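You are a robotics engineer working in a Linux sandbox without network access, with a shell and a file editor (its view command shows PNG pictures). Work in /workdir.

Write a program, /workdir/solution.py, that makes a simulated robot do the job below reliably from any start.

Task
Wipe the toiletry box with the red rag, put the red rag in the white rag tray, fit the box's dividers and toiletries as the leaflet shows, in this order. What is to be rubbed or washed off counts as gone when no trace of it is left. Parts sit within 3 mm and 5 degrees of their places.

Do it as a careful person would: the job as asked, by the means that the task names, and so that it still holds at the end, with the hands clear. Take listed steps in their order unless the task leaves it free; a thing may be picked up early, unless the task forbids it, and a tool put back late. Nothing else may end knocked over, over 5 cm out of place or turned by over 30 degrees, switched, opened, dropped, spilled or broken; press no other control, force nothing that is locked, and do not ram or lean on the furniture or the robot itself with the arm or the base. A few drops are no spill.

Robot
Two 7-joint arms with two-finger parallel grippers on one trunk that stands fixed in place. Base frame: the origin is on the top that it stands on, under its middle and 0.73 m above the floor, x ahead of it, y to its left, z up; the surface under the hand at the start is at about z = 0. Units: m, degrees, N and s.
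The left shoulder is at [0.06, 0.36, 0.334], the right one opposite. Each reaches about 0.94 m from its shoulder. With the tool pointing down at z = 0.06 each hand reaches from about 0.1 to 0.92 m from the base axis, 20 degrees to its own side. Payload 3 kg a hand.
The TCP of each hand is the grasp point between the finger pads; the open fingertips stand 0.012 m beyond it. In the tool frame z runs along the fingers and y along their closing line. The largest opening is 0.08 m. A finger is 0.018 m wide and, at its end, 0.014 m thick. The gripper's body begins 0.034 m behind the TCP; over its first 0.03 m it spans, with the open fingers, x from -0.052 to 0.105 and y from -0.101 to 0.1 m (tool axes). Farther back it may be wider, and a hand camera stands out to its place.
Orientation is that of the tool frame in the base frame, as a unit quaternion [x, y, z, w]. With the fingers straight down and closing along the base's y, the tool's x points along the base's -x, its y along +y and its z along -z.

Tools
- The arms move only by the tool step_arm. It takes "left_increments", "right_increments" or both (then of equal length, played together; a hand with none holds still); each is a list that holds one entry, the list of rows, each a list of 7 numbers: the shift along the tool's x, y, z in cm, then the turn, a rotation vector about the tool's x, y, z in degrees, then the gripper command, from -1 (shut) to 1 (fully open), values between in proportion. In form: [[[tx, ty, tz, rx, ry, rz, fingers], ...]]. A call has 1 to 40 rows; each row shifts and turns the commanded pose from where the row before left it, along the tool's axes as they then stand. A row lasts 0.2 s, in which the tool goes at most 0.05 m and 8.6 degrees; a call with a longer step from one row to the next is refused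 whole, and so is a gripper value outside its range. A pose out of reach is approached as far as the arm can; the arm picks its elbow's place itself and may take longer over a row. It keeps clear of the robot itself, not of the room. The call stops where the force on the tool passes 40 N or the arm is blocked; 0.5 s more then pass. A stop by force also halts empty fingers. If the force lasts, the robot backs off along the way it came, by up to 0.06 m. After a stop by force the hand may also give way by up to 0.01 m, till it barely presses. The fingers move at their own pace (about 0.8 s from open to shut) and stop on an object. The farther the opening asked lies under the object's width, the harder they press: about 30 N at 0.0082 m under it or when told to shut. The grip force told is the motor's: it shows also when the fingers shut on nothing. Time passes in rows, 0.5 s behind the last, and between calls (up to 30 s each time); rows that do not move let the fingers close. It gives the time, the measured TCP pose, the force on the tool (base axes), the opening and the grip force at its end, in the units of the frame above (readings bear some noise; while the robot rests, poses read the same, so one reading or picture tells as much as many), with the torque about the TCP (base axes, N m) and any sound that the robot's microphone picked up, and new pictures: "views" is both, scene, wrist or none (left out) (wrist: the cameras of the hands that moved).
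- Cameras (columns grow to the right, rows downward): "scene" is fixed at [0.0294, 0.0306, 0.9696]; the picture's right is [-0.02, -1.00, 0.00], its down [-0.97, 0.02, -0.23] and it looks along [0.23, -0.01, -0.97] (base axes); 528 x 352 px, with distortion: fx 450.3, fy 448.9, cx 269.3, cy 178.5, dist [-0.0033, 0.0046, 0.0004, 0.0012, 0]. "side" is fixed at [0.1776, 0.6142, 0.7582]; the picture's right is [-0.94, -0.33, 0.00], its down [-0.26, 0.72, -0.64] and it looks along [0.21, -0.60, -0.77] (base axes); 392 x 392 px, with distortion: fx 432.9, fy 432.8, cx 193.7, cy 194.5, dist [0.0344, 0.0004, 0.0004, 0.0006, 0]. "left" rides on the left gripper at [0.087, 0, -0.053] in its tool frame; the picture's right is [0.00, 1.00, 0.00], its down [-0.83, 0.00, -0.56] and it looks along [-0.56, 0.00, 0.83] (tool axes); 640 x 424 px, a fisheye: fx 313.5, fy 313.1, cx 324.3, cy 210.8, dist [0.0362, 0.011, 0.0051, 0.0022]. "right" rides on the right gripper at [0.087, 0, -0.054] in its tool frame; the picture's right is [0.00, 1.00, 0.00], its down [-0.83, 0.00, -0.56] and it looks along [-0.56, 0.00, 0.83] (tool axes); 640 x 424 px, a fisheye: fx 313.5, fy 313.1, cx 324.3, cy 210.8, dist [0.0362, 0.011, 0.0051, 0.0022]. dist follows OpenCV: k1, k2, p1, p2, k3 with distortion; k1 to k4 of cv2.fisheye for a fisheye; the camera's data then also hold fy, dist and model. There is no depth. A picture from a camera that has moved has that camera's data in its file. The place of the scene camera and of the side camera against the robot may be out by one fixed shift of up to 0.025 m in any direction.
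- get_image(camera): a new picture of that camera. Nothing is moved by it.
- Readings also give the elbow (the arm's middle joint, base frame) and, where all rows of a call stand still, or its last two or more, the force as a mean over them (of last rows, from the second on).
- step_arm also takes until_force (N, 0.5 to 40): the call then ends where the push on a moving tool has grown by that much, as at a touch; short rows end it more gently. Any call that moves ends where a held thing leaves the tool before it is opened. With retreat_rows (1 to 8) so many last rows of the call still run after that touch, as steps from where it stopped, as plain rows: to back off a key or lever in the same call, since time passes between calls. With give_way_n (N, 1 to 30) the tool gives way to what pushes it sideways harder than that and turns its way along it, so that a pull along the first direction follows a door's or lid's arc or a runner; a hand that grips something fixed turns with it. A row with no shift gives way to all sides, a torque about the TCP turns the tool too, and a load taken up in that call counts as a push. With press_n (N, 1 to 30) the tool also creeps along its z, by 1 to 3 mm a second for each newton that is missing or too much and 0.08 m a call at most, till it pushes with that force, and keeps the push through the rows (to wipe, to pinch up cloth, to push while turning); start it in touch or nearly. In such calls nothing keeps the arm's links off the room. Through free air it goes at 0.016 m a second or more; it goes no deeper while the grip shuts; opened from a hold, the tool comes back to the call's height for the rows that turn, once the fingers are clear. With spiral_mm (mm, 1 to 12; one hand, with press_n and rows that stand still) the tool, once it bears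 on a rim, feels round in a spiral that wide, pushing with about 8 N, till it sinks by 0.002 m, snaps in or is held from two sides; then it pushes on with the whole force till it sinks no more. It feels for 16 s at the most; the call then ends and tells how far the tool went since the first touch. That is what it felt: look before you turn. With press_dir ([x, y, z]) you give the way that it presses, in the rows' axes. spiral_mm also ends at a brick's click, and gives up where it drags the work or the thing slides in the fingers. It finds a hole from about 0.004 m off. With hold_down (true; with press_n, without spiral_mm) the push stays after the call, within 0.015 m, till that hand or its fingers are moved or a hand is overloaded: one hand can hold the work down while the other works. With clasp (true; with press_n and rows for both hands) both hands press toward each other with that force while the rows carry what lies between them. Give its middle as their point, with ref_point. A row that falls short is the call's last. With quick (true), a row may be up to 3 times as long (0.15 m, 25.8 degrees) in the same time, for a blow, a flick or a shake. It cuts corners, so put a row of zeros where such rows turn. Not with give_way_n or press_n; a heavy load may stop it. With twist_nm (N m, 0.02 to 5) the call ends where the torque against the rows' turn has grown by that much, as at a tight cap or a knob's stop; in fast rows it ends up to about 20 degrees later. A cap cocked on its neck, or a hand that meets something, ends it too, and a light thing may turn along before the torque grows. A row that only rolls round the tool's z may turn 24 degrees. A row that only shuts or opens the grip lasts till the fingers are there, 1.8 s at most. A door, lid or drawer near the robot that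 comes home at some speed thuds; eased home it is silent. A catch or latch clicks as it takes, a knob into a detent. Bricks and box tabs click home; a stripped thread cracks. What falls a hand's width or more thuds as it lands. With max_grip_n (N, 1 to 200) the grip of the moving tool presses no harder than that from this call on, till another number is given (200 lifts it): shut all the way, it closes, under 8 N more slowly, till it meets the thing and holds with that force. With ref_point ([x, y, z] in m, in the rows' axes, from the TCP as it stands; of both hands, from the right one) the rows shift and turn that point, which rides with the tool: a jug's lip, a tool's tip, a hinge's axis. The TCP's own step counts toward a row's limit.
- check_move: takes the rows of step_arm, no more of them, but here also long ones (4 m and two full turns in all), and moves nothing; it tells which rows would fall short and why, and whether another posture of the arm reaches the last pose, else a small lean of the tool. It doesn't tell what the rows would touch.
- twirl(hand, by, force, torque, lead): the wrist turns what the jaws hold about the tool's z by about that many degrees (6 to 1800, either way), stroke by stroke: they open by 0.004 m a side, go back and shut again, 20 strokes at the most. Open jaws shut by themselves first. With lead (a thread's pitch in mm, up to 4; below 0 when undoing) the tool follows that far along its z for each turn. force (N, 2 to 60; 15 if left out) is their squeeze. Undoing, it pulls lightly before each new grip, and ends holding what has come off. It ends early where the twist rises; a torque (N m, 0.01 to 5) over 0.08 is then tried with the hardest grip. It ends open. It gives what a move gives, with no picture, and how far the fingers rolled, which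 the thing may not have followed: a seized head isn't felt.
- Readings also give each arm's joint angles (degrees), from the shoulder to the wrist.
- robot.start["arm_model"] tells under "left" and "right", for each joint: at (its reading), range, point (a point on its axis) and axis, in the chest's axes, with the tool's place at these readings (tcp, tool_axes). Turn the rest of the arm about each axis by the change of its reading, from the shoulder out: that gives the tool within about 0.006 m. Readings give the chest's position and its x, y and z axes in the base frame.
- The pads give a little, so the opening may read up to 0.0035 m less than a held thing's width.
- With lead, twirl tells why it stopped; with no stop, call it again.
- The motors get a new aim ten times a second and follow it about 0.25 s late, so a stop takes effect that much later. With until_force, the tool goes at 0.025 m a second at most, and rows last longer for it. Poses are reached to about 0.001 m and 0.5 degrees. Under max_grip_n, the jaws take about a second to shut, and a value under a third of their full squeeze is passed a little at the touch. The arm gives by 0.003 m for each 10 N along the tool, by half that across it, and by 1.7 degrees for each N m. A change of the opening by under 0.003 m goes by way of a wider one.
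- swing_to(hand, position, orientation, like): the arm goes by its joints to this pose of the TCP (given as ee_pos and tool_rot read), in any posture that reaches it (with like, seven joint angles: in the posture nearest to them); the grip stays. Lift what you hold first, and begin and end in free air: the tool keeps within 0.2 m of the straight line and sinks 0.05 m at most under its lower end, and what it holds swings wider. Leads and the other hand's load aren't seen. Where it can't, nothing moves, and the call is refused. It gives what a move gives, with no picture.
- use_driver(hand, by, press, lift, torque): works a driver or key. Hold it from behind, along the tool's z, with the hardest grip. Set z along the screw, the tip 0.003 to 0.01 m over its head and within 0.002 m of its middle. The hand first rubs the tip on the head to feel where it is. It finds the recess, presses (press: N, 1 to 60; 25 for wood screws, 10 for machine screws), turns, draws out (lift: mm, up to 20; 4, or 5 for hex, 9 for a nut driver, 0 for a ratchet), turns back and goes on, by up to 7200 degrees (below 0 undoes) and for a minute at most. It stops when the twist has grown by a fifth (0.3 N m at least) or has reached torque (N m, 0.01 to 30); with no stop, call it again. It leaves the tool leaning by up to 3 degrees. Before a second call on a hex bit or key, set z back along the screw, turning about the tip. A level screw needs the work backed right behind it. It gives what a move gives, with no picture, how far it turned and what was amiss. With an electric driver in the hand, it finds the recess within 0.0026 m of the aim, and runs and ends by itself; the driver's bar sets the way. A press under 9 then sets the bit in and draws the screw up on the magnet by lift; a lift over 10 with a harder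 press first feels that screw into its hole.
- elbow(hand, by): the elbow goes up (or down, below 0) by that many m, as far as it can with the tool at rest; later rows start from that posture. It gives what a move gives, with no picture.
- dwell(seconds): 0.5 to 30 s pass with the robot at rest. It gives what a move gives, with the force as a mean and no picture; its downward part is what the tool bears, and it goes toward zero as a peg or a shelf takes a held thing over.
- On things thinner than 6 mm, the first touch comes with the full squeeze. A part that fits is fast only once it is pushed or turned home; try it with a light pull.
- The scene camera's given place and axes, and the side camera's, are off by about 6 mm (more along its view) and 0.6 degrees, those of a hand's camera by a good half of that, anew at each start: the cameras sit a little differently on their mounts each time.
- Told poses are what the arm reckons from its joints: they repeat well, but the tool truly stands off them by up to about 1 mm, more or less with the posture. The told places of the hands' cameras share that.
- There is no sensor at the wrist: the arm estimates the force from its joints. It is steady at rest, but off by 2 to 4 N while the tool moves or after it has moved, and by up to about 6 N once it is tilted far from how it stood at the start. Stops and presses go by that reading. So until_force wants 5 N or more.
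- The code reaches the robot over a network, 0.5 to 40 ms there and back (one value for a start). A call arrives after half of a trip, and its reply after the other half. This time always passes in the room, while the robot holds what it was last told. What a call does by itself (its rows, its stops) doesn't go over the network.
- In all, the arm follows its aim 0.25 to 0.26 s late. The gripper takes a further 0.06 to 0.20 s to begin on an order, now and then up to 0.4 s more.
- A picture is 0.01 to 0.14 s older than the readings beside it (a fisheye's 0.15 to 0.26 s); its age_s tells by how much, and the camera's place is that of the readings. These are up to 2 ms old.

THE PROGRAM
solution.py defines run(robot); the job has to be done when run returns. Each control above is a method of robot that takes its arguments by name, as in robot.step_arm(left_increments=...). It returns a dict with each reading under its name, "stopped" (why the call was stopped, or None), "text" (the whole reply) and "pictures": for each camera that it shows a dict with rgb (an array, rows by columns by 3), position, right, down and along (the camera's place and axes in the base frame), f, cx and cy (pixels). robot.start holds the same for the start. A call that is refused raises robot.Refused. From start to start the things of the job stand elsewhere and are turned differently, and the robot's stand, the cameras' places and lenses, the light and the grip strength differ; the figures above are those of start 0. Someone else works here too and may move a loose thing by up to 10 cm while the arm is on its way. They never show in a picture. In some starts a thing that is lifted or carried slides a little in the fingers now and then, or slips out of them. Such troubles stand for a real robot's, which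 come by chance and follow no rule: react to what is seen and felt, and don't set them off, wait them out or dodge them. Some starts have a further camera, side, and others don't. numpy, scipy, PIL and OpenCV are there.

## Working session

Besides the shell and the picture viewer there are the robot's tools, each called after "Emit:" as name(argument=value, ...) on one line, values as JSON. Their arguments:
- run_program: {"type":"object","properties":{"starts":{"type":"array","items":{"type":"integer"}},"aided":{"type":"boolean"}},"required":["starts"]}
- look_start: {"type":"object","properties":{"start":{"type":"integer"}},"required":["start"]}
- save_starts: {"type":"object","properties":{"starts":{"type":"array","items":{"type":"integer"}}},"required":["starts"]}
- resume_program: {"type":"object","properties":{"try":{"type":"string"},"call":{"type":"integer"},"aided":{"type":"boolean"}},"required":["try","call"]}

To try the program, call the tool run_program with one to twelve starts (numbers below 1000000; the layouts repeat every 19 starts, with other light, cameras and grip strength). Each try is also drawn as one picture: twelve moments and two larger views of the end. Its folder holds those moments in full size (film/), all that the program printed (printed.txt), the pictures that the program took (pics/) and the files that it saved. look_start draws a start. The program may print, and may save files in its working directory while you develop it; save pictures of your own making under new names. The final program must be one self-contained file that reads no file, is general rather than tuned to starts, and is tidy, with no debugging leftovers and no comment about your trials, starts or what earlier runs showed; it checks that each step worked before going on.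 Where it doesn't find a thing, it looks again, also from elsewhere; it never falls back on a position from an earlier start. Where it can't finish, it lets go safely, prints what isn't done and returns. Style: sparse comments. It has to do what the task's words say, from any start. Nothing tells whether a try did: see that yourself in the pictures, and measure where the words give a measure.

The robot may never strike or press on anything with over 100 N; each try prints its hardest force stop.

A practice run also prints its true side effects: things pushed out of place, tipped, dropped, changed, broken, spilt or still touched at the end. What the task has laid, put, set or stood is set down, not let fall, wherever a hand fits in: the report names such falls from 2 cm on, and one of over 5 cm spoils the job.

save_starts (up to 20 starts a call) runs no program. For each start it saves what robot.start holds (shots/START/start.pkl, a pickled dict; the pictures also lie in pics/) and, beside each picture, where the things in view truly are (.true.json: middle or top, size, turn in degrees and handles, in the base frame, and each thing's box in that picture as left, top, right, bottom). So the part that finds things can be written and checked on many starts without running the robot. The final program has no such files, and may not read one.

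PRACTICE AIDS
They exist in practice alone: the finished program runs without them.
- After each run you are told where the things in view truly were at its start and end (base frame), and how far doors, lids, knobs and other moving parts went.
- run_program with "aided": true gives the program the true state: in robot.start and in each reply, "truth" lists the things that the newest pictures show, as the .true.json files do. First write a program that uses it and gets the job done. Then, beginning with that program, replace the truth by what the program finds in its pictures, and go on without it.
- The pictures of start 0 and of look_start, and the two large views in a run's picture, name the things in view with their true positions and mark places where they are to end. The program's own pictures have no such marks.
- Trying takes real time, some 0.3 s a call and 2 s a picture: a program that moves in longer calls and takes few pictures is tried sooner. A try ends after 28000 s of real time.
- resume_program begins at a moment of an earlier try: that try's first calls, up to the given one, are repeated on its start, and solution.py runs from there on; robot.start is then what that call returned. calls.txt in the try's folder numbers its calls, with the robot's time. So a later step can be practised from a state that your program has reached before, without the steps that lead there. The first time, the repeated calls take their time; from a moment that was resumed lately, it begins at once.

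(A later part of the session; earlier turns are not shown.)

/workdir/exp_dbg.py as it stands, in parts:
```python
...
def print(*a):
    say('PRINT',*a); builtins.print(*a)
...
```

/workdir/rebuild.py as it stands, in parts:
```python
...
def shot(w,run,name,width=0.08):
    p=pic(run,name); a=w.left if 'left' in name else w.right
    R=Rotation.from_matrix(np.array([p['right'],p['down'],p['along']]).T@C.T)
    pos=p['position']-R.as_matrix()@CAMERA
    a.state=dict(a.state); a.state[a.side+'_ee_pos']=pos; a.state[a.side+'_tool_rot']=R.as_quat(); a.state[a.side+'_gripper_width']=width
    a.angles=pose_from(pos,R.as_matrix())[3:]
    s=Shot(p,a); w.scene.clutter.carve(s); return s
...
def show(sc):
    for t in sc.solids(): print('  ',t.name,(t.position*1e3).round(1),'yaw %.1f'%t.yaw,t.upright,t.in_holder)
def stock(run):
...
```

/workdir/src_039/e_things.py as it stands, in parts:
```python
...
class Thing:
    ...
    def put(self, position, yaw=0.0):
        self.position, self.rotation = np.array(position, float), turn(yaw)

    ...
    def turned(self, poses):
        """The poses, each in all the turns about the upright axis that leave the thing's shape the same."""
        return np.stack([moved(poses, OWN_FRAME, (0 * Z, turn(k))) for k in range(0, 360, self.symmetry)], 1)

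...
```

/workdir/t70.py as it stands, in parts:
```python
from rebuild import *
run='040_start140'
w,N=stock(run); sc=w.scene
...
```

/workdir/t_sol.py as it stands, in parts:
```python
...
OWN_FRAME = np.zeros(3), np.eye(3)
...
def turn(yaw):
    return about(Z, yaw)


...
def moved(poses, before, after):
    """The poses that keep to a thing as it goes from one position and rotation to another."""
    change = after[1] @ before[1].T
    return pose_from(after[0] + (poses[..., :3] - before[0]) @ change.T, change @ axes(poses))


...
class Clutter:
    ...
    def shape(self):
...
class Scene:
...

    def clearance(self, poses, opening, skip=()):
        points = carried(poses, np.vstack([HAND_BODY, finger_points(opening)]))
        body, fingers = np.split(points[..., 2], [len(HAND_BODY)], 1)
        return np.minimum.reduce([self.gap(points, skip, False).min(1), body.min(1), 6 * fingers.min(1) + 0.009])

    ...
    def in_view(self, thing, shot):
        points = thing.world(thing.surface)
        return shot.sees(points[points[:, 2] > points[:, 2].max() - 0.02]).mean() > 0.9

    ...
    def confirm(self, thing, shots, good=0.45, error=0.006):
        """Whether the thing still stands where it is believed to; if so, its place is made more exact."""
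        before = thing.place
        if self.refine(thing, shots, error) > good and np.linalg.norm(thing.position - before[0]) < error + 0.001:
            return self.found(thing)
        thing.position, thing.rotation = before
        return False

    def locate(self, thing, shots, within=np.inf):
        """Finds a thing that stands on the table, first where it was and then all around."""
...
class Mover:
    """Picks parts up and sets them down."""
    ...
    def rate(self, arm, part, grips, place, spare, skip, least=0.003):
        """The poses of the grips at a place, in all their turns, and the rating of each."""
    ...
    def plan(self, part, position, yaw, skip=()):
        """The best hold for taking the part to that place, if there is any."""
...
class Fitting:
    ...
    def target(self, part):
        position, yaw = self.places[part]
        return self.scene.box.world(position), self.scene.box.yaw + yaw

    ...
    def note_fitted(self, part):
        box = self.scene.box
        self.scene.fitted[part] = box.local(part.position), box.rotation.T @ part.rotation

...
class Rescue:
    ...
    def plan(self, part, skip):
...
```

View /workdir/v/a.png

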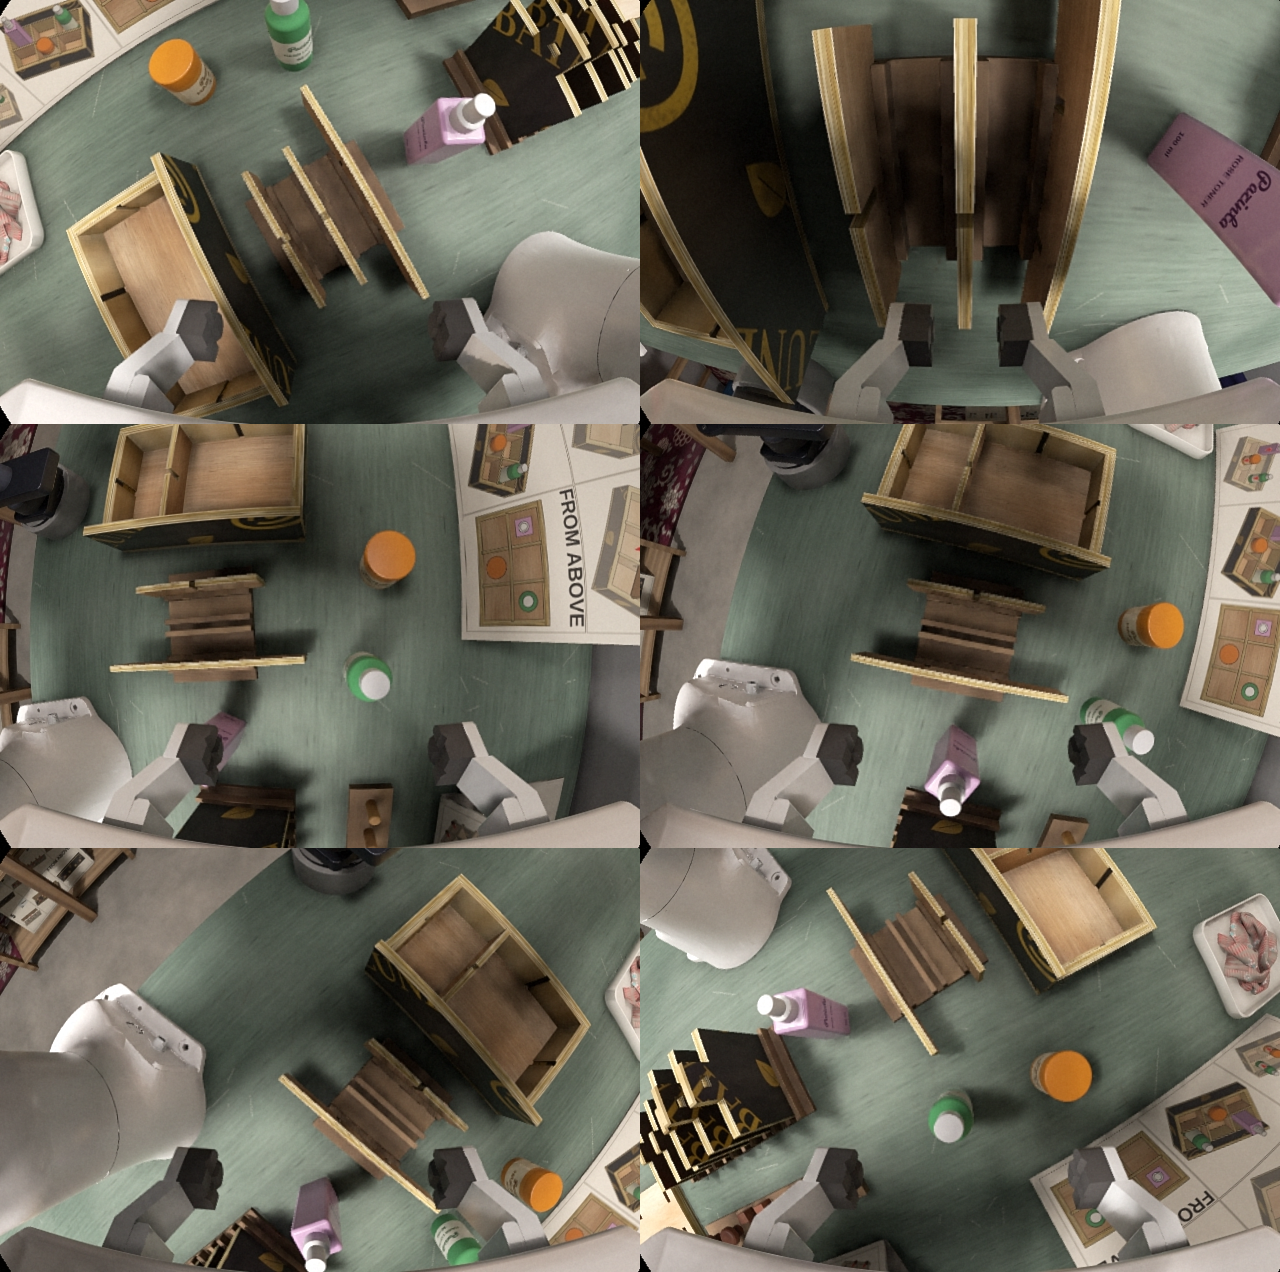

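```bash
cd /workdir && cat src/e_things.py | sed -n 1,215p; cat > t71.py <<'EOF'
from rebuild import *
run='040_start140'
w,N=stock(run); sc=w.scene; m=Mover(w); f=Fitting(w,m)
def rep(tag):
    p=sc.shorts[1]; pos,yaw=f.target(p)
    print(tag,'plan',bool(m.plan(p,pos,yaw)),'box',(sc.box.position*1e3).round(1),'div',(p.position*1e3).round(1))
    for a in w.arms:
        t=m.rate(a,p,p.grips,p.place,m.SPARE,())[1]; l=m.rate(a,p,p.grips,(pos+Z*p.drop,turn(yaw)),0.012,(),0.001)[1]
        print('  ',a.side,'take',t.max(1).round(),'leave',l.max(1).round())
    poses=moved(p.turned(np.array([g.pose for g in p.grips])),OWN_FRAME,p.place)
    print('   clearance',(1e3*sc.clearance(poses.reshape(-1,6),p.width+m.SPARE,[p])).round(1).reshape(poses.shape[:2]).T)
rep('stock')
for n in N[7:]:
    s=shot(w,run,n,0.005 if n[:3] in('134','139','141','148') else 0.08)
    if n[:3] in ('053','076','097'): print(n,sc.locate(sc.box,[s],.15),sc.box.position)
    if n[:3]=='127':
        for t in (sc.shorts[0],sc.box,sc.shorts[1],sc.long,*sc.toiletries):
            if sc.in_view(t,s): print(t.name,sc.locate(t,[s],.15))
        rep(n)
    if n[:3]=='139':
        p=sc.shorts[0]; p.in_holder=False; p.put(*f.target(p)); f.note_fitted(p)
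    if n[:3] in('139','141','148'): print(n,sc.confirm(sc.box,[s],.5,.006 if n[:3]=='139' else .0015),sc.box.position); rep(n)
    if n>'166': break
rep('end'); show(sc)
EOF
python t71.py
```

```text
def line(a, b, count):
    return np.array(a, float) + np.outer((np.arange(count) + 0.5) / count, np.subtract(b, a))


def ring(radius, count=24):
    a = np.linspace(0, 2 * np.pi, count, endpoint=False)
    return radius * np.stack([np.cos(a), np.sin(a), 0 * a], -1)


def frame_of(half_x, half_y, pitch=0.003):
    return shell([-half_x, -half_y], [half_x, half_y], pitch)


def edge(a, b, inward, count, channel='grey'):
    """Samples of a straight edge: points, tangents, ways to the bright side, channel."""
    return line(a, b, count), np.tile(unit(np.subtract(b, a)), (count, 1)), np.tile(inward, (count, 1)), channel


def cylinder_outline(eye, radius, low, high, channel, ends=(True, True)):
    out = ring(1, 36)
    facing = out @ eye > radius
    edges = []
    for wanted, height, arc in zip(ends, (low, high), (facing == (eye[2] > low), facing != (eye[2] > high))):
        if wanted:
            edges.append((out[arc] * radius + Z * height, np.cross(Z, out[arc]), -out[arc], channel))
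    away = np.hypot(*eye[:2])
    if away > 2 * radius:
        for side in (-1, 1):
            n = turn(side * np.degrees(np.arccos(radius / away))) @ [*eye[:2] / away, 0]
            edges.append(edge(n * radius + Z * low, n * radius + Z * high, -n, int((high - low) / 0.0025), channel))
    return edges


def border(eye, radius, height, inward, channel):
    """The near half of a line that runs round a cylinder."""
    out = ring(1, 36)
    out = out[out @ unit(eye * [1, 1, 0]) > 0.35]
    return out * radius + Z * height, np.cross(Z, out), np.tile(inward, (len(out), 1)), channel


def block_outline(eye, low, high, channel, margin=0.003):
    ends, edges = np.array([low, high]), []
    for along, a, b in ((0, 1, 2), (1, 2, 0), (2, 0, 1)):
        for i, j in product((0, 1), repeat=2):
            corner, inward = np.zeros(3), np.zeros(3)
            corner[[a, b]], inward[[a, b]] = (ends[i, a], ends[j, b]), (1 - 2 * i, 1 - 2 * j)
            facing = (eye - corner) * inward < 0
            first, last = (corner + np.eye(3)[along] * (ends[k, along] + margin * (1 - 2 * k)) for k in (0, 1))
            if facing[a] != facing[b]:
                edges.append(edge(first, last, unit(inward), int(2.4 * np.sqrt(1000 * (last - first).max())), channel))
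    return edges


def hoops(radius, *heights):
    return np.vstack([ring(radius, 6) + Z * height for height in heights])


def column(half, low, high):
    return [-half, -half, low], [half, half, high]


# The pose is the hand's, in the frame of the thing.
Grip = namedtuple('Grip', 'pose width merit')


class Thing:
    """A rigid thing with its origin under its middle.

    Blocks are (low corner, high corner); holds are (twist, height, offset toward the camera, width, merit).
    """
    PITCHES, PITCH_COST = (0, 10, -10, 20, -20, 32, 44, 58, 72), 0.08
    # How far it may come to hang lower if it slides in the fingers.
    SAG = 0.035
    is_round = in_holder = False
    foot = drop = 0.0
    yaws = [0]
    least_score = 0.5
    symmetry = 15
    # Turns about its middle that its colours do not tell apart.
    lookalikes = [np.eye(3)]

    def __init__(self, name):
        self.name, self.position, self.rotation = name, None, np.eye(3)

    def put(self, position, yaw=0.0):
        self.position, self.rotation = np.array(position, float), turn(yaw)

    @property
    def place(self):
        return self.position, self.rotation

    @property
    def yaw(self):
        return heading(self.rotation[:, 0])

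    @property
    def upright(self):
        return bool(self.rotation[2, 2] > 0.995)

    @property
    def middle(self):
        return Z * self.blocks[-1][1][2] / 2

    @property
    def bearing(self):
        """The way that it points when it lies."""
        return heading(self.rotation @ (self.spine[-1] - self.spine[0]))

    @property
    def spine(self):
        return line(Z * 0.01, Z * (self.blocks[0][1][2] - 0.01), 3)

    @property
    def top(self):
        return self.world(self.surface)[:, 2].max()

    @cached_property
    def surface(self):
        if self.is_round:
            return np.vstack([tube(high[0], low[2], high[2], 0.01) for low, high in self.blocks])
        return np.vstack([shell(low, high, 0.01) for low, high in self.blocks])

    @cached_property
    def pieces(self):
        """Groups of points that bound it piece by piece, for when it lies aslant."""
        return [self.surface[abs(self.surface[:, 2] - z) < self.height / 5]
                for z in np.array([0.15, 0.5, 0.85]) * self.height]

    def world(self, points):
        return self.position + np.asarray(points) @ self.rotation.T

    def local(self, points):
        return (points - self.position) @ self.rotation

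    def prisms(self):
        if not self.upright:
            return [bounding_prism(self.world(piece)) for piece in self.pieces]
        parts = []
        for low, high in np.array(self.blocks):
            half, top = (high - low) / 2, self.position[2] + high[2]
            size = (0, 0, top, half[0]) if self.is_round else (half[0], half[1], top)
            parts.append(prism(self.world((low + high) / 2), self.yaw, *size))
        return parts

    def with_room(self, grips):
        """Those of the grips that keep the hand's body off the thing."""
        return [g for g in grips if solid_gap((self.surface - g.pose[:3]) @ axes(g.pose), HAND_PARTS).min() > 0.001]

    @cached_property
    def grips(self):
        """The ways to take it where it stands."""
        own = [prism([0, 0], 0, *((0, 0, high[2], high[0]) if self.is_round else high)) for _, high in self.blocks]
        grips = [Grip(pose_at(turn(twist) @ [-offset, 0, height], twist, pitch), width,
                      merit - self.PITCH_COST * abs(pitch - 8) - 0.6 * max(pitch - 44, 0))
                 for twist, height, offset, width, merit in self.holds for pitch in self.PITCHES]
        return [g for g in grips if distance(carried(g.pose, HAND_BODY), own).min() > 0.0015]

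    @cached_property
    def odd_grips(self):
        """The ways to take it from any side."""
        return self.with_room([Grip(pose_at(Z * height, 0, pitch), self.width, -60 * abs(height - 0.55 * self.height))
                               for height in np.linspace(0.014, self.holds[0][1], 6)
                               for pitch in np.outer((1, -1), (10, 25, 40, 48, 65, 90, 110, 132)).flat])

    def fallen_grips(self):
        return self.odd_grips

    def marks(self, eye):
        """Spots that tell one end from the other: bright ones, dark ones, their channel and their surface's normal."""
        return []

    def turned(self, poses):
        """The poses, each in all the turns about the upright axis that leave the thing's shape the same."""
        return np.stack([moved(poses, OWN_FRAME, (0 * Z, turn(k))) for k in range(0, 360, self.symmetry)], 1)

    def hides(self, points, eye):
        blocks, start = np.array(self.blocks), self.local(points)[:, None]
        ray = self.local(eye) - start
        ray = np.where(abs(ray) < 1e-9, 1e-9, ray)
        a, b = (blocks[:, 0] + 2e-4 - start) / ray, (blocks[:, 1] - 2e-4 - start) / ray
        enter, leave = np.minimum(a, b).max(-1), np.maximum(a, b).min(-1)
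        return ((enter < leave) & (leave > 0) & (enter < 1)).any(1)


class Box(Thing):
    """x runs along the box and +y points at its tall wall."""
    L, W, INNER_L, INNER_W, SLOT_END = 0.115, 0.075, 0.103, 0.063, 0.066
    FLOOR, RIM, TALL, SLOT_X, SLOT_HALF = 0.006, 0.05, 0.08, 0.03435, 0.0036
    blocks = [([-L, -W, 0], [L, -INNER_W, RIM]), ([-L, INNER_W, 0], [L, W, RIM]), ([-L, SLOT_END, 0], [L, W, TALL]),
              ([-L, -W, 0], [-INNER_L, W, RIM]), ([INNER_L, -W, 0], [L, W, RIM])]
    yaws = range(0, 360, 3)
    symmetry = 360
    least_score = 0.28

    @property
    def footprint(self):
        return prism(self.position, self.yaw, self.L, self.W, 1)

    def pattern(self):
        low_rim = frame_of(0.109, 0.069)
        beside = np.vstack([frame_of(0.123, 0.083), frame_of(0.095, 0.055)])
        return [('plywood', self.RIM, low_rim[low_rim[:, 1] < 0.055], 0.7),
                ('plywood', self.RIM, beside[beside[:, 1] < 0.04], -0.6),
                ('plywood', self.TALL, line([-0.113, 0.0705], [0.113, 0.0705], 70), 0.3),
                ('plywood', self.TALL, line([-0.113, 0.083], [0.113, 0.083], 70), -0.2)]

    def edges(self, eye, fine):
        L, W, l, w, wall, rim, tall = self.L, self.W, self.INNER_L, self.INNER_W, self.SLOT_END, self.RIM, self.TALL
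        floor, slot, half = self.FLOOR, self.SLOT_X, self.SLOT_HALF
        edges = [edge([-L, -W, rim], [L, -W, rim], Y, 36), edge([-L, W, tall], [L, W, tall], -Y, 30),
                 edge([-L, wall, tall], [L, wall, tall], Y, 30)]
        edges += [edge([s * L, -W, rim], [s * L, w, rim], -s * X, 24) for s in (-1, 1)]
        for a, b in ((0.003 - l, -slot - 0.006), (0.006 - slot, slot - 0.006), (slot + 0.006, l - 0.003)):
[True, True, True, True, True, True, True, True, True]
   toiletry box [240.1   1.1  -0.2] yaw -178.8 True False
   rag tray [441.8 250.5  -0.1] yaw 89.4 True False
   first short divider [ 253.2 -169.3    7.7] yaw 4.7 True True
   second short divider [ 250.1 -129.5    7.8] yaw 4.7 True True
   long divider [ 256.7 -209.1    7.7] yaw 4.7 True True
   balm pot [ 437.7 -104.3    0.5] yaw 0.0 True False
   lotion bottle [ 419.  -213.5    0.3] yaw 0.0 True False
   toner bottle [ 273.  -287.4   -0.1] yaw 68.5 True False
stock plan True box [240.1   1.1  -0.2] div [ 250.1 -129.5    7.8]
   left take [-1000. -1000. -1000. -1000. -1000. -1000. -1000. -1000. -1000. -1000. -1000. -1000. -1000. -1000. -1000. -1000. -1000. -1000. -1000. -1000. -1000. -1000. -1000. -1000. -1000. -1000. -1000. -1000. -1000. -1000. -1000.
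 -1000. -1000. -1000. -1000. -1000. -1000. -1000. -1000. -1000. -1000. -1000. -1000. -1000. -1000. -1000. -1000. -1000. -1000. -1000. -1000. -1000. -1000. -1000. -1000. -1000. -1000. -1000. -1000. -1000. -1000. -1000.
 -1000. -1000. -1000. -1000. -1000. -1000. -1000. -1000. -1000. -1000. -1000. -1000. -1000. -1000. -1000. -1000. -1000. -1000. -1000. -1000. -1000. -1000. -1000. -1000. -1000. -1000. -1000. -1000. -1000. -1000. -1000.
 -1000. -1000. -1000. -1000.    17. -1000. -1000. -1000. -1000. -1000. -1000.    17. -1000. -1000. -1000. -1000. -1000. -1000.    17. -1000. -1000. -1000. -1000. -1000. -1000.    17. -1000. -1000. -1000. -1000. -1000.
 -1000.    17. -1000. -1000. -1000. -1000. -1000. -1000.] leave [   20.    17.    17. -1000.    16. -1000.    20.    23.    17.    18.    14. -1000.    10. -1000.    16. -1000.    14. -1000.    20.    23.    17.    21. -1000.    15.    10. -1000.    14. -1000.     8. -1000. -1000.
    20.    18.    17. -1000.    19. -1000.    21.    23.    17.    20.    18. -1000.    15. -1000.    18. -1000.    16. -1000.    20.    23.    17.    23. -1000.    19.    15. -1000.    16. -1000.    13. -1000. -1000.
    21.    18.    18. -1000.    20. -1000. -1000.    21.    23.    17.    21.    19. -1000. -1000.    19. -1000.    18. -1000.    19. -1000. -1000.    20.    23.    17.    23.    18.    20. -1000.    19.    16.    18.
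 -1000.    15. -1000. -1000.    21.    19.    18. -1000.    20. -1000. -1000.    21.    23.    18.    21.    20. -1000. -1000.    21.    16.    18. -1000.    20. -1000. -1000.    21.    23.    17.    23.    19.    22.
 -1000.    22.    19.    18.    13.    17. -1000. -1000.]
   right take [-1000. -1000. -1000. -1000. -1000. -1000. -1000. -1000. -1000. -1000. -1000. -1000. -1000. -1000. -1000. -1000. -1000. -1000. -1000. -1000. -1000. -1000. -1000. -1000. -1000. -1000. -1000. -1000. -1000. -1000. -1000.
 -1000. -1000. -1000. -1000. -1000. -1000. -1000. -1000. -1000. -1000. -1000. -1000. -1000. -1000. -1000. -1000. -1000. -1000. -1000. -1000. -1000. -1000. -1000. -1000. -1000. -1000. -1000. -1000. -1000. -1000. -1000.
 -1000. -1000. -1000. -1000. -1000. -1000. -1000. -1000. -1000. -1000. -1000. -1000. -1000. -1000. -1000. -1000. -1000. -1000. -1000. -1000. -1000. -1000. -1000. -1000. -1000. -1000. -1000. -1000. -1000. -1000. -1000.
 -1000. -1000. -1000. -1000. -1000. -1000. -1000. -1000. -1000. -1000. -1000. -1000. -1000. -1000. -1000. -1000. -1000. -1000. -1000. -1000. -1000. -1000. -1000. -1000. -1000.    10. -1000. -1000. -1000. -1000. -1000.
 -1000.    10. -1000. -1000. -1000. -1000. -1000. -1000.] leave [   13.    23.    13.    21.    10. -1000.    20.    23.    16.    21.    14.    15.    14.    23. -1000.    21. -1000.    14.    19.    23.    12.    21.    14.    15.    14.    23.     7.    21. -1000.    15. -1000.
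    17.    23.    13.    23.    13. -1000.    21.    23.    18.    23.    14.    19.    17.    23. -1000.    23. -1000.    18.    20.    23.    12.    23.    16.    19.    18.    23.     7.    23. -1000.    19. -1000.
    20.    23.    13.    23.    15.    17. -1000.    21.    23.    18.    23.    18.    20. -1000.    21.    23. -1000.    23. -1000.    20. -1000.    20.    23.    14.    23.    16.    22.    16.    21.    23.     7.
    23. -1000.    22.    16.    22.    23.    14.    23.    17.    20. -1000.    21.    23.    18.    23.    20.    22.    15.    22.    23.    10.    23. -1000.    22.    15.    20.    23.    14.    23.    16.    23.
    19.    22.    23.     8.    23. -1000.    23.    19.]
   clearance [[-4.2 -4.3 -4.4 -4.4 -3.2 -4.2 -4.  -4.3 -3.6 -4.4 -2.6 -4.5 -4.2 -4.3 -4.4 -4.4 -4.  -3.9 -3.  -3.3 -2.6 -3.9 -2.2 -4.3 -4.1 -4.4 -4.5 -3.4 -4.2 -2.9 -3.2 -4.  -4.3 -3.3 -4.4 -3.2 -4.2 -4.  -4.3 -2.7 -4.4 -2.3 -4.5
  -4.  -3.9 -3.5 -3.7 -3.7 -3.9 -3.  -3.3 -1.7 -3.6 -1.3 -4.3 -4.  -3.3 -4.5 -3.4 -4.2 -2.9 -2.5  1.  -3.4 -1.8 -3.7 -2.3 -4.  -3.8  1.  -3.4 -0.9 -4.4 -1.5 -4.1 -4.4  1.  -3.  -2.6 -3.5 -3.2 -3.2 -3.5  1.  -3.3 -0.8
  -3.6 -0.5 -4.3 -4.4  1.  -2.  -3.4 -2.5 -3.7 -2.2 -2.5  5.   0.6  0.6 -3.5 -1.5 -4.  -3.7  5.   0.6  0.6 -4.4 -0.6 -4.1 -4.4  5.   0.6  0.6 -2.7 -2.3 -3.2 -2.9  5.   0.6  0.6 -3.6  0.3 -3.9 -4.4  5.   0.6  0.6 -1.7
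  -3.3 -2.2 -1.9]
 [-4.2 -4.4 -4.3 -3.2 -4.4 -2.7 -4.2 -4.4 -4.3 -4.  -4.4 -3.6 -4.  -3.6 -4.3 -2.6 -4.4 -1.9 -4.1 -4.5 -4.4 -4.2 -3.4 -4.4 -3.  -2.6 -3.3 -2.2 -3.9 -1.7 -1.1 -4.  -3.3 -4.3 -3.2 -4.4 -2.7 -4.  -3.5 -3.9 -3.7 -3.7 -3.6
  -4.  -2.7 -4.3 -2.3 -4.4 -1.9 -4.  -4.5 -3.3 -4.2 -3.4 -4.4 -3.  -1.7 -3.3 -1.3 -3.6 -0.9 -1.1  1.  -1.8 -3.4 -2.3 -3.7 -2.  -2.3  1.  -2.6 -3.  -3.2 -3.5 -2.8 -3.2  1.  -0.9 -3.4 -1.5 -4.4 -1.1 -1.5  1.  -3.4 -2.
  -3.7 -2.5 -3.8 -3.8  1.  -0.8 -3.3 -0.5 -3.6 -0.5 -0.5  5.   0.6  0.6 -1.5 -3.5 -2.  -1.7  5.   0.6  0.6 -2.3 -2.7 -2.8 -2.5  5.   0.6  0.6 -0.6 -4.4 -1.1 -0.8  5.   0.6  0.6 -3.3 -1.7 -3.8 -3.5  5.   0.6  0.6  0.3
  -3.6 -0.1  0.1]]
053_left True [ 0.241  0.001 -0.   ]
076_left True [ 0.241  0.001 -0.   ]
097_left True [0.24 0.   0.  ]
first short divider True
second short divider True
long divider True
balm pot True
toner bottle True
127_left plan True box [240.4   0.4   0. ] div [ 249.2 -129.9    7.7]
   left take [-1000. -1000. -1000. -1000. -1000. -1000. -1000. -1000. -1000. -1000. -1000. -1000. -1000. -1000. -1000. -1000. -1000. -1000. -1000. -1000. -1000. -1000. -1000. -1000. -1000. -1000. -1000. -1000. -1000. -1000. -1000.
< truncated lines 262-321 >
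....    14. -1000.     8. -1000. -1000.
    20.    18.    17. -1000.    19. -1000.    21.    23.    17.    20.    18. -1000.    15. -1000.    18. -1000.    16. -1000.    20.    23.    17.    23. -1000.    19.    15. -1000.    16. -1000.    13. -1000. -1000.
    21.    18.    18. -1000.    20. -1000. -1000.    21.    23.    17.    21.    19. -1000. -1000.    19. -1000.    18. -1000.    19. -1000. -1000.    20.    23.    17.    23.    18.    20. -1000.    19.    16.    18.
 -1000.    15. -1000. -1000.    21.    19.    18. -1000.    20. -1000. -1000.    21.    23.    18.    21.    20. -1000. -1000.    21.    16.    18. -1000.    20. -1000. -1000.    21.    23.    17.    23.    19.    22.
 -1000.    22.    19.    18.    13.    17. -1000. -1000.]
   right take [-1000. -1000. -1000. -1000. -1000. -1000. -1000. -1000. -1000. -1000. -1000. -1000. -1000. -1000. -1000. -1000. -1000. -1000. -1000. -1000. -1000. -1000. -1000. -1000. -1000. -1000. -1000. -1000. -1000. -1000. -1000.
 -1000. -1000. -1000. -1000. -1000. -1000. -1000. -1000. -1000. -1000. -1000. -1000. -1000. -1000. -1000. -1000. -1000. -1000. -1000. -1000. -1000. -1000. -1000. -1000. -1000. -1000. -1000. -1000. -1000. -1000. -1000.
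 -1000. -1000. -1000. -1000. -1000. -1000. -1000. -1000. -1000. -1000. -1000. -1000. -1000. -1000. -1000. -1000. -1000. -1000. -1000. -1000. -1000. -1000. -1000. -1000. -1000. -1000. -1000. -1000. -1000. -1000. -1000.
 -1000. -1000. -1000. -1000. -1000. -1000. -1000. -1000. -1000. -1000. -1000. -1000. -1000. -1000. -1000. -1000. -1000. -1000. -1000. -1000. -1000. -1000. -1000. -1000. -1000.    11. -1000. -1000. -1000. -1000. -1000.
 -1000.    11. -1000. -1000. -1000. -1000. -1000. -1000.] leave [   13.    23.    13.    21.    10. -1000.    20.    23.    16.    21.    14.    15.    14.    23. -1000.    21. -1000.    14.    19.    23.    12.    21.    14.    15.    14.    23.     7.    21. -1000.    15. -1000.
    17.    23.    13.    23.    13. -1000.    21.    23.    18.    23.    15.    19.    17.    23. -1000.    23. -1000.    18.    20.    23.    12.    23.    16.    19.    18.    23.     7.    23. -1000.    19. -1000.
    20.    23.    13.    23.    15.    17. -1000.    21.    23.    18.    23.    18.    20. -1000.    21.    23. -1000.    23. -1000.    20. -1000.    20.    23.    14.    23.    16.    22.    16.    21.    23.     7.
    23. -1000.    22.    16.    22.    23.    14.    23.    17.    20. -1000.    21.    23.    18.    23.    20.    22.    15.    22.    23.    10.    23. -1000.    22.    15.    20.    23.    14.    23.    16.    23.
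    19.    22.    23.     8.    23. -1000.    23.    19.]
   clearance [[-4.1 -4.5 -4.3 -4.2 -3.3 -4.4 -4.2 -4.5 -3.8 -4.2 -2.5 -4.3 -4.1 -4.5 -4.4 -4.1 -4.2 -3.7 -3.2 -3.5 -2.8 -4.1 -2.2 -4.5 -4.2 -4.3 -4.3 -3.1 -4.4 -2.7 -2.7 -3.6 -4.5 -2.8 -4.2 -3.2 -4.4 -3.6 -4.5 -2.8 -4.2 -2.5 -4.3
  -3.6 -3.6 -3.7 -3.3 -3.4 -3.7 -3.2 -3.5 -1.8 -3.8 -1.5 -4.5 -3.6 -2.8 -4.3 -3.1 -4.4 -2.7 -2.3  1.4 -2.9 -1.9 -3.3 -2.5 -3.8 -3.5  1.4 -2.9 -1.  -4.2 -1.6 -4.3 -4.4  1.4 -2.7 -2.8 -3.2 -3.2 -2.9 -3.3  1.4 -2.9 -0.4
  -3.8 -0.6 -4.5 -4.3  1.4 -1.7 -2.9 -2.3 -3.5 -1.9 -2.3  5.4  1.1  1.1 -3.3 -1.6 -3.8 -3.5  5.4  1.1  1.1 -4.2 -0.7 -3.9 -4.4  5.4  1.1  1.1 -2.4 -2.5 -2.9 -2.6  5.4  1.1  1.1 -3.8  0.3 -4.1 -4.3  5.4  1.1  1.1 -1.4
  -3.5 -1.9 -1.6]
 [-4.1 -4.3 -4.5 -3.3 -4.2 -2.9 -4.1 -4.4 -4.5 -4.2 -4.1 -3.8 -4.2 -3.8 -4.5 -2.5 -4.2 -2.  -4.2 -4.3 -4.3 -4.4 -3.1 -4.2 -3.2 -2.8 -3.5 -2.2 -4.1 -1.2 -1.2 -3.6 -2.8 -4.5 -3.2 -4.2 -2.9 -3.6 -3.7 -3.6 -3.4 -3.3 -3.8
  -3.6 -2.8 -4.5 -2.5 -4.2 -2.  -3.6 -4.3 -2.8 -4.4 -3.1 -4.2 -3.2 -1.8 -3.5 -1.5 -3.8 -1.  -0.6  1.4 -1.9 -2.9 -2.5 -3.3 -2.1 -2.5  1.4 -2.8 -2.7 -3.2 -3.2 -3.  -3.3  1.4 -1.  -2.9 -1.6 -4.2 -1.2 -1.6  1.4 -2.9 -1.7
  -3.5 -2.3 -4.  -3.7  1.4 -0.4 -2.9 -0.6 -3.8 -0.2 -0.6  5.4  1.1  1.1 -1.6 -3.3 -2.1 -1.8  5.4  1.1  1.1 -2.5 -2.4 -3.  -2.7  5.4  1.1  1.1 -0.7 -4.2 -1.2 -0.9  5.4  1.1  1.1 -3.5 -1.4 -3.8 -3.7  5.4  1.1  1.1  0.3
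  -3.8 -0.2  0.1]]
148_left True [0.242 0.001 0.001]
148_left plan True box [241.9   0.7   0.8] div [ 249.2 -129.9    7.7]
   left take [-1000. -1000. -1000. -1000. -1000. -1000. -1000. -1000. -1000. -1000. -1000. -1000. -1000. -1000. -1000. -1000. -1000. -1000. -1000. -1000. -1000. -1000. -1000. -1000. -1000. -1000. -1000. -1000. -1000. -1000. -1000.
 -1000. -1000. -1000. -1000. -1000. -1000. -1000. -1000. -1000. -1000. -1000. -1000. -1000. -1000. -1000. -1000. -1000. -1000. -1000. -1000. -1000. -1000. -1000. -1000. -1000. -1000. -1000. -1000. -1000. -1000. -1000.
 -1000. -1000. -1000. -1000. -1000. -1000. -1000. -1000. -1000. -1000. -1000. -1000. -1000. -1000. -1000. -1000. -1000. -1000. -1000. -1000. -1000. -1000. -1000. -1000. -1000. -1000. -1000. -1000. -1000. -1000. -1000.
 -1000. -1000. -1000. -1000.    16. -1000. -1000. -1000. -1000. -1000. -1000.    16. -1000. -1000. -1000. -1000. -1000. -1000.    16. -1000. -1000. -1000. -1000. -1000. -1000.    16. -1000. -1000. -1000. -1000. -1000.
 -1000.    16. -1000. -1000. -1000. -1000. -1000. -1000.] leave [   20.    17.    17. -1000.    17. -1000.    20.    23.    17.    18.    15. -1000.    10. -1000.    16. -1000.    14. -1000.    20.    23.    17.    21. -1000.    15.    10. -1000.    14. -1000.     8. -1000. -1000.
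    21.    18.    18. -1000.    20. -1000.    21.    23.    17.    20.    19. -1000.    15. -1000.    18. -1000.    17. -1000.    20.    23.    17.    23.    17.    19.    15. -1000.    16. -1000.    13. -1000. -1000.
    21.    18.    18. -1000.    20. -1000. -1000.    21.    23.    18.    21.    20. -1000. -1000.    19. -1000.    18. -1000.    19. -1000. -1000.    21.    23.    17.    23.    19.    20. -1000.    19.    16.    18.
 -1000.    16. -1000. -1000.    22.    19.    18. -1000.    20. -1000. -1000.    21.    23.    18.    21.    20. -1000. -1000.    21.    16.    18. -1000.    20. -1000. -1000.    21.    23.    18.    23.    19.    22.
 -1000.    22.    19.    18.    13.    17. -1000. -1000.]
   right take [-1000. -1000. -1000. -1000. -1000. -1000. -1000. -1000. -1000. -1000. -1000. -1000. -1000. -1000. -1000. -1000. -1000. -1000. -1000. -1000. -1000. -1000. -1000. -1000. -1000. -1000. -1000. -1000. -1000. -1000. -1000.
 -1000. -1000. -1000. -1000. -1000. -1000. -1000. -1000. -1000. -1000. -1000. -1000. -1000. -1000. -1000. -1000. -1000. -1000. -1000. -1000. -1000. -1000. -1000. -1000. -1000. -1000. -1000. -1000. -1000. -1000. -1000.
 -1000. -1000. -1000. -1000. -1000. -1000. -1000. -1000. -1000. -1000. -1000. -1000. -1000. -1000. -1000. -1000. -1000. -1000. -1000. -1000. -1000. -1000. -1000. -1000. -1000. -1000. -1000. -1000. -1000. -1000. -1000.
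 -1000. -1000. -1000. -1000. -1000. -1000. -1000. -1000. -1000. -1000. -1000. -1000. -1000. -1000. -1000. -1000. -1000. -1000. -1000. -1000. -1000. -1000. -1000. -1000. -1000.     9. -1000. -1000. -1000. -1000. -1000.
 -1000.     9. -1000. -1000. -1000. -1000. -1000. -1000.] leave [   14.    23.    13.    21.    10. -1000.    20.    23.    16.    21.    13.    15.    14.    23. -1000.    21. -1000.    14.    19.    23.    12.    21.    14.    15.    14.    23.     7.    21. -1000.    15. -1000.
    17.    23.    13.    23.    13. -1000.    21.    23.    18.    23.    14.    19.    17.    23. -1000.    23. -1000.    18.    20.    23.    12.    23.    16.    19.    18.    23.     7.    23. -1000.    19. -1000.
    20.    23.    13.    23.    15.    17. -1000.    21.    23.    18.    23.    18.    20. -1000.    21.    23. -1000.    23. -1000.    20. -1000.    20.    23.    14.    23.    16.    22.    16.    21.    23.     7.
    23. -1000.    22.    16.    22.    23.    14.    23.    17.    20. -1000.    21.    23.    18.    23.    20.    22.    15.    22.    23.    10.    23. -1000.    22.    15.    20.    23.    14.    23.    16.    23.
    19.    22.    23.     8.    23. -1000.    23.    19.]
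   clearance [[-4.1 -4.5 -4.4 -4.2 -3.7 -4.4 -4.1 -4.5 -3.7 -4.2 -3.2 -4.3 -4.  -4.4 -4.4 -4.1 -4.2 -3.7 -3.1 -3.4 -2.6 -4.  -2.2 -4.5 -4.1 -4.5 -4.3 -3.7 -4.3 -2.8 -3.7 -4.1 -4.5 -3.7 -4.2 -3.3 -4.4 -4.1 -4.5 -2.7 -4.2 -2.3 -4.3
  -4.  -4.4 -4.4 -4.1 -4.2 -3.7 -3.1 -3.4 -1.9 -3.8 -1.3 -4.5 -4.1 -3.5 -4.3 -3.1 -4.3 -2.6 -2.2 -0.1 -3.6 -1.9 -4.2 -2.3 -3.8 -4.1 -0.1 -4.5 -1.8 -4.2 -1.4 -4.3 -4.4 -0.1 -2.6 -2.7 -3.2 -3.3 -2.8 -3.2 -0.1 -3.4 -0.7
  -3.8 -0.3 -4.5 -4.3 -0.1 -1.9 -3.7 -2.2 -4.3 -1.8 -2.2  3.9 -0.5 -0.5 -3.2 -1.4 -3.8 -3.4  3.9 -0.5 -0.5 -4.2 -0.8 -4.3 -4.4  3.9 -0.5 -0.5 -2.3 -2.3 -2.8 -2.5  3.9 -0.5  0.3 -3.8 -0.3 -4.1 -4.3  3.9 -0.5 -0.5 -1.2
  -3.4 -1.8 -1.4]
 [-4.1 -4.4 -4.5 -3.7 -4.2 -2.8 -4.  -4.4 -4.4 -4.2 -4.1 -3.7 -4.1 -3.7 -4.5 -3.2 -4.2 -2.7 -4.1 -4.3 -4.5 -4.3 -3.7 -4.2 -3.1 -2.6 -3.4 -2.2 -4.  -1.6 -1.  -4.1 -3.7 -4.5 -3.3 -4.2 -2.8 -4.  -4.4 -4.4 -4.2 -4.1 -3.7
  -4.1 -2.7 -4.5 -2.3 -4.2 -1.8 -4.1 -4.3 -3.5 -4.3 -3.1 -4.2 -3.1 -1.9 -3.4 -1.3 -3.8 -0.8 -0.3 -0.1 -1.9 -3.6 -2.3 -4.2 -1.9 -2.3 -0.1 -2.7 -2.6 -3.3 -3.2 -2.9 -3.3 -0.1 -1.8 -4.5 -1.4 -4.2 -1.6 -1.4 -0.1 -3.7 -1.9
  -4.3 -2.2 -3.9 -4.3 -0.1 -0.7 -3.4 -0.3 -3.8 -0.8 -0.3  3.9 -0.5 -0.5 -1.4 -3.2 -1.9 -1.6  3.9 -0.5 -0.5 -2.3 -2.3 -2.9 -2.6  3.9 -0.5 -0.5 -0.8 -4.2 -1.  -0.9  3.9 -0.5 -0.5 -3.4 -1.2 -3.9 -3.6  3.9  0.3 -0.5 -0.3
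  -3.8  0.1 -0.3]]
end plan True box [241.9   0.7   0.8] div [ 249.2 -129.9    7.7]
   left take [-1000. -1000. -1000. -1000. -1000. -1000. -1000. -1000. -1000. -1000. -1000. -1000. -1000. -1000. -1000. -1000. -1000. -1000. -1000. -1000. -1000. -1000. -1000. -1000. -1000. -1000. -1000. -1000. -1000. -1000. -1000.
 -1000. -1000. -1000. -1000. -1000. -1000. -1000. -1000. -1000. -1000. -1000. -1000. -1000. -1000. -1000. -1000. -1000. -1000. -1000. -1000. -1000. -1000. -1000. -1000. -1000. -1000. -1000. -1000. -1000. -1000. -1000.
 -1000. -1000. -1000. -1000. -1000. -1000. -1000. -1000. -1000. -1000. -1000. -1000. -1000. -1000. -1000. -1000. -1000. -1000. -1000. -1000. -1000. -1000. -1000. -1000. -1000. -1000. -1000. -1000. -1000. -1000. -1000.
 -1000. -1000. -1000. -1000.    16. -1000. -1000. -1000. -1000. -1000. -1000.    16. -1000. -1000. -1000. -1000. -1000. -1000.    16. -1000. -1000. -1000. -1000. -1000. -1000.    16. -1000. -1000. -1000. -1000. -1000.
 -1000.    16. -1000. -1000. -1000. -1000. -1000. -1000.] leave [   20.    17.    17. -1000.    17. -1000.    20.    23.    17.    18.    15. -1000.    10. -1000.    16. -1000.    14. -1000.    20.    23.    17.    21. -1000.    15.    10. -1000.    14. -1000.     8. -1000. -1000.
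    21.    18.    18. -1000.    20. -1000.    21.    23.    17.    20.    19. -1000.    15. -1000.    18. -1000.    17. -1000.    20.    23.    17.    23.    17.    19.    15. -1000.    16. -1000.    13. -1000. -1000.
    21.    18.    18. -1000.    20. -1000. -1000.    21.    23.    18.    21.    20. -1000. -1000.    19. -1000.    18. -1000.    19. -1000. -1000.    21.    23.    17.    23.    19.    20. -1000.    19.    16.    18.
 -1000.    16. -1000. -1000.    22.    19.    18. -1000.    20. -1000. -1000.    21.    23.    18.    21.    20. -1000. -1000.    21.    16.    18. -1000.    20. -1000. -1000.    21.    23.    18.    23.    19.    22.
 -1000.    22.    19.    18.    13.    17. -1000. -1000.]
   right take [-1000. -1000. -1000. -1000. -1000. -1000. -1000. -1000. -1000. -1000. -1000. -1000. -1000. -1000. -1000. -1000. -1000. -1000. -1000. -1000. -1000. -1000. -1000. -1000. -1000. -1000. -1000. -1000. -1000. -1000. -1000.
 -1000. -1000. -1000. -1000. -1000. -1000. -1000. -1000. -1000. -1000. -1000. -1000. -1000. -1000. -1000. -1000. -1000. -1000. -1000. -1000. -1000. -1000. -1000. -1000. -1000. -1000. -1000. -1000. -1000. -1000. -1000.
 -1000. -1000. -1000. -1000. -1000. -1000. -1000. -1000. -1000. -1000. -1000. -1000. -1000. -1000. -1000. -1000. -1000. -1000. -1000. -1000. -1000. -1000. -1000. -1000. -1000. -1000. -1000. -1000. -1000. -1000. -1000.
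 -1000. -1000. -1000. -1000. -1000. -1000. -1000. -1000. -1000. -1000. -1000. -1000. -1000. -1000. -1000. -1000. -1000. -1000. -1000. -1000. -1000. -1000. -1000. -1000. -1000.     9. -1000. -1000. -1000. -1000. -1000.
 -1000.     9. -1000. -1000. -1000. -1000. -1000. -1000.] leave [   14.    23.    13.    21.    10. -1000.    20.    23.    16.    21.    13.    15.    14.    23. -1000.    21. -1000.    14.    19.    23.    12.    21.    14.    15.    14.    23.     7.    21. -1000.    15. -1000.
    17.    23.    13.    23.    13. -1000.    21.    23.    18.    23.    14.    19.    17.    23. -1000.    23. -1000.    18.    20.    23.    12.    23.    16.    19.    18.    23.     7.    23. -1000.    19. -1000.
    20.    23.    13.    23.    15.    17. -1000.    21.    23.    18.    23.    18.    20. -1000.    21.    23. -1000.    23. -1000.    20. -1000.    20.    23.    14.    23.    16.    22.    16.    21.    23.     7.
    23. -1000.    22.    16.    22.    23.    14.    23.    17.    20. -1000.    21.    23.    18.    23.    20.    22.    15.    22.    23.    10.    23. -1000.    22.    15.    20.    23.    14.    23.    16.    23.
    19.    22.    23.     8.    23. -1000.    23.    19.]
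   clearance [[-4.1 -4.5 -4.4 -4.2 -3.7 -4.4 -4.1 -4.5 -3.7 -4.2 -3.2 -4.3 -4.  -4.4 -4.4 -4.1 -4.2 -3.7 -3.1 -3.4 -2.6 -4.  -2.2 -4.5 -4.1 -4.5 -4.3 -3.7 -4.3 -2.8 -3.7 -4.1 -4.5 -3.7 -4.2 -3.3 -4.4 -4.1 -4.5 -2.7 -4.2 -2.3 -4.3
  -4.  -4.4 -4.4 -4.1 -4.2 -3.7 -3.1 -3.4 -1.9 -3.8 -1.3 -4.5 -4.1 -3.5 -4.3 -3.1 -4.3 -2.6 -2.2 -0.1 -3.6 -1.9 -4.2 -2.3 -3.8 -4.1 -0.1 -4.5 -1.8 -4.2 -1.4 -4.3 -4.4 -0.1 -2.6 -2.7 -3.2 -3.3 -2.8 -3.2 -0.1 -3.4 -0.7
  -3.8 -0.3 -4.5 -4.3 -0.1 -1.9 -3.7 -2.2 -4.3 -1.8 -2.2  3.9 -0.5 -0.5 -3.2 -1.4 -3.8 -3.4  3.9 -0.5 -0.5 -4.2 -0.8 -4.3 -4.4  3.9 -0.5 -0.5 -2.3 -2.3 -2.8 -2.5  3.9 -0.5  0.3 -3.8 -0.3 -4.1 -4.3  3.9 -0.5 -0.5 -1.2
  -3.4 -1.8 -1.4]
 [-4.1 -4.4 -4.5 -3.7 -4.2 -2.8 -4.  -4.4 -4.4 -4.2 -4.1 -3.7 -4.1 -3.7 -4.5 -3.2 -4.2 -2.7 -4.1 -4.3 -4.5 -4.3 -3.7 -4.2 -3.1 -2.6 -3.4 -2.2 -4.  -1.6 -1.  -4.1 -3.7 -4.5 -3.3 -4.2 -2.8 -4.  -4.4 -4.4 -4.2 -4.1 -3.7
  -4.1 -2.7 -4.5 -2.3 -4.2 -1.8 -4.1 -4.3 -3.5 -4.3 -3.1 -4.2 -3.1 -1.9 -3.4 -1.3 -3.8 -0.8 -0.3 -0.1 -1.9 -3.6 -2.3 -4.2 -1.9 -2.3 -0.1 -2.7 -2.6 -3.3 -3.2 -2.9 -3.3 -0.1 -1.8 -4.5 -1.4 -4.2 -1.6 -1.4 -0.1 -3.7 -1.9
  -4.3 -2.2 -3.9 -4.3 -0.1 -0.7 -3.4 -0.3 -3.8 -0.8 -0.3  3.9 -0.5 -0.5 -1.4 -3.2 -1.9 -1.6  3.9 -0.5 -0.5 -2.3 -2.3 -2.9 -2.6  3.9 -0.5 -0.5 -0.8 -4.2 -1.  -0.9  3.9 -0.5 -0.5 -3.4 -1.2 -3.9 -3.6  3.9  0.3 -0.5 -0.3
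  -3.8  0.1 -0.3]]
   toiletry box [241.9   0.7   0.8] yaw -179.0 True False
   rag tray [441.8 250.5  -0.1] yaw 89.4 True False
   first short divider [207.5   0.1   6.8] yaw -89.0 True False
   second short divider [ 249.2 -129.9    7.7] yaw 4.8 True True
   long divider [ 255.8 -209.5    7.9] yaw 4.8 True True
   balm pot [ 437.6 -104.    -0.5] yaw 0.0 True False
   lotion bottle [ 419.  -213.5    0.3] yaw 0.0 True False
   toner bottle [ 272.4 -287.7    0. ] yaw 70.8 True False
```

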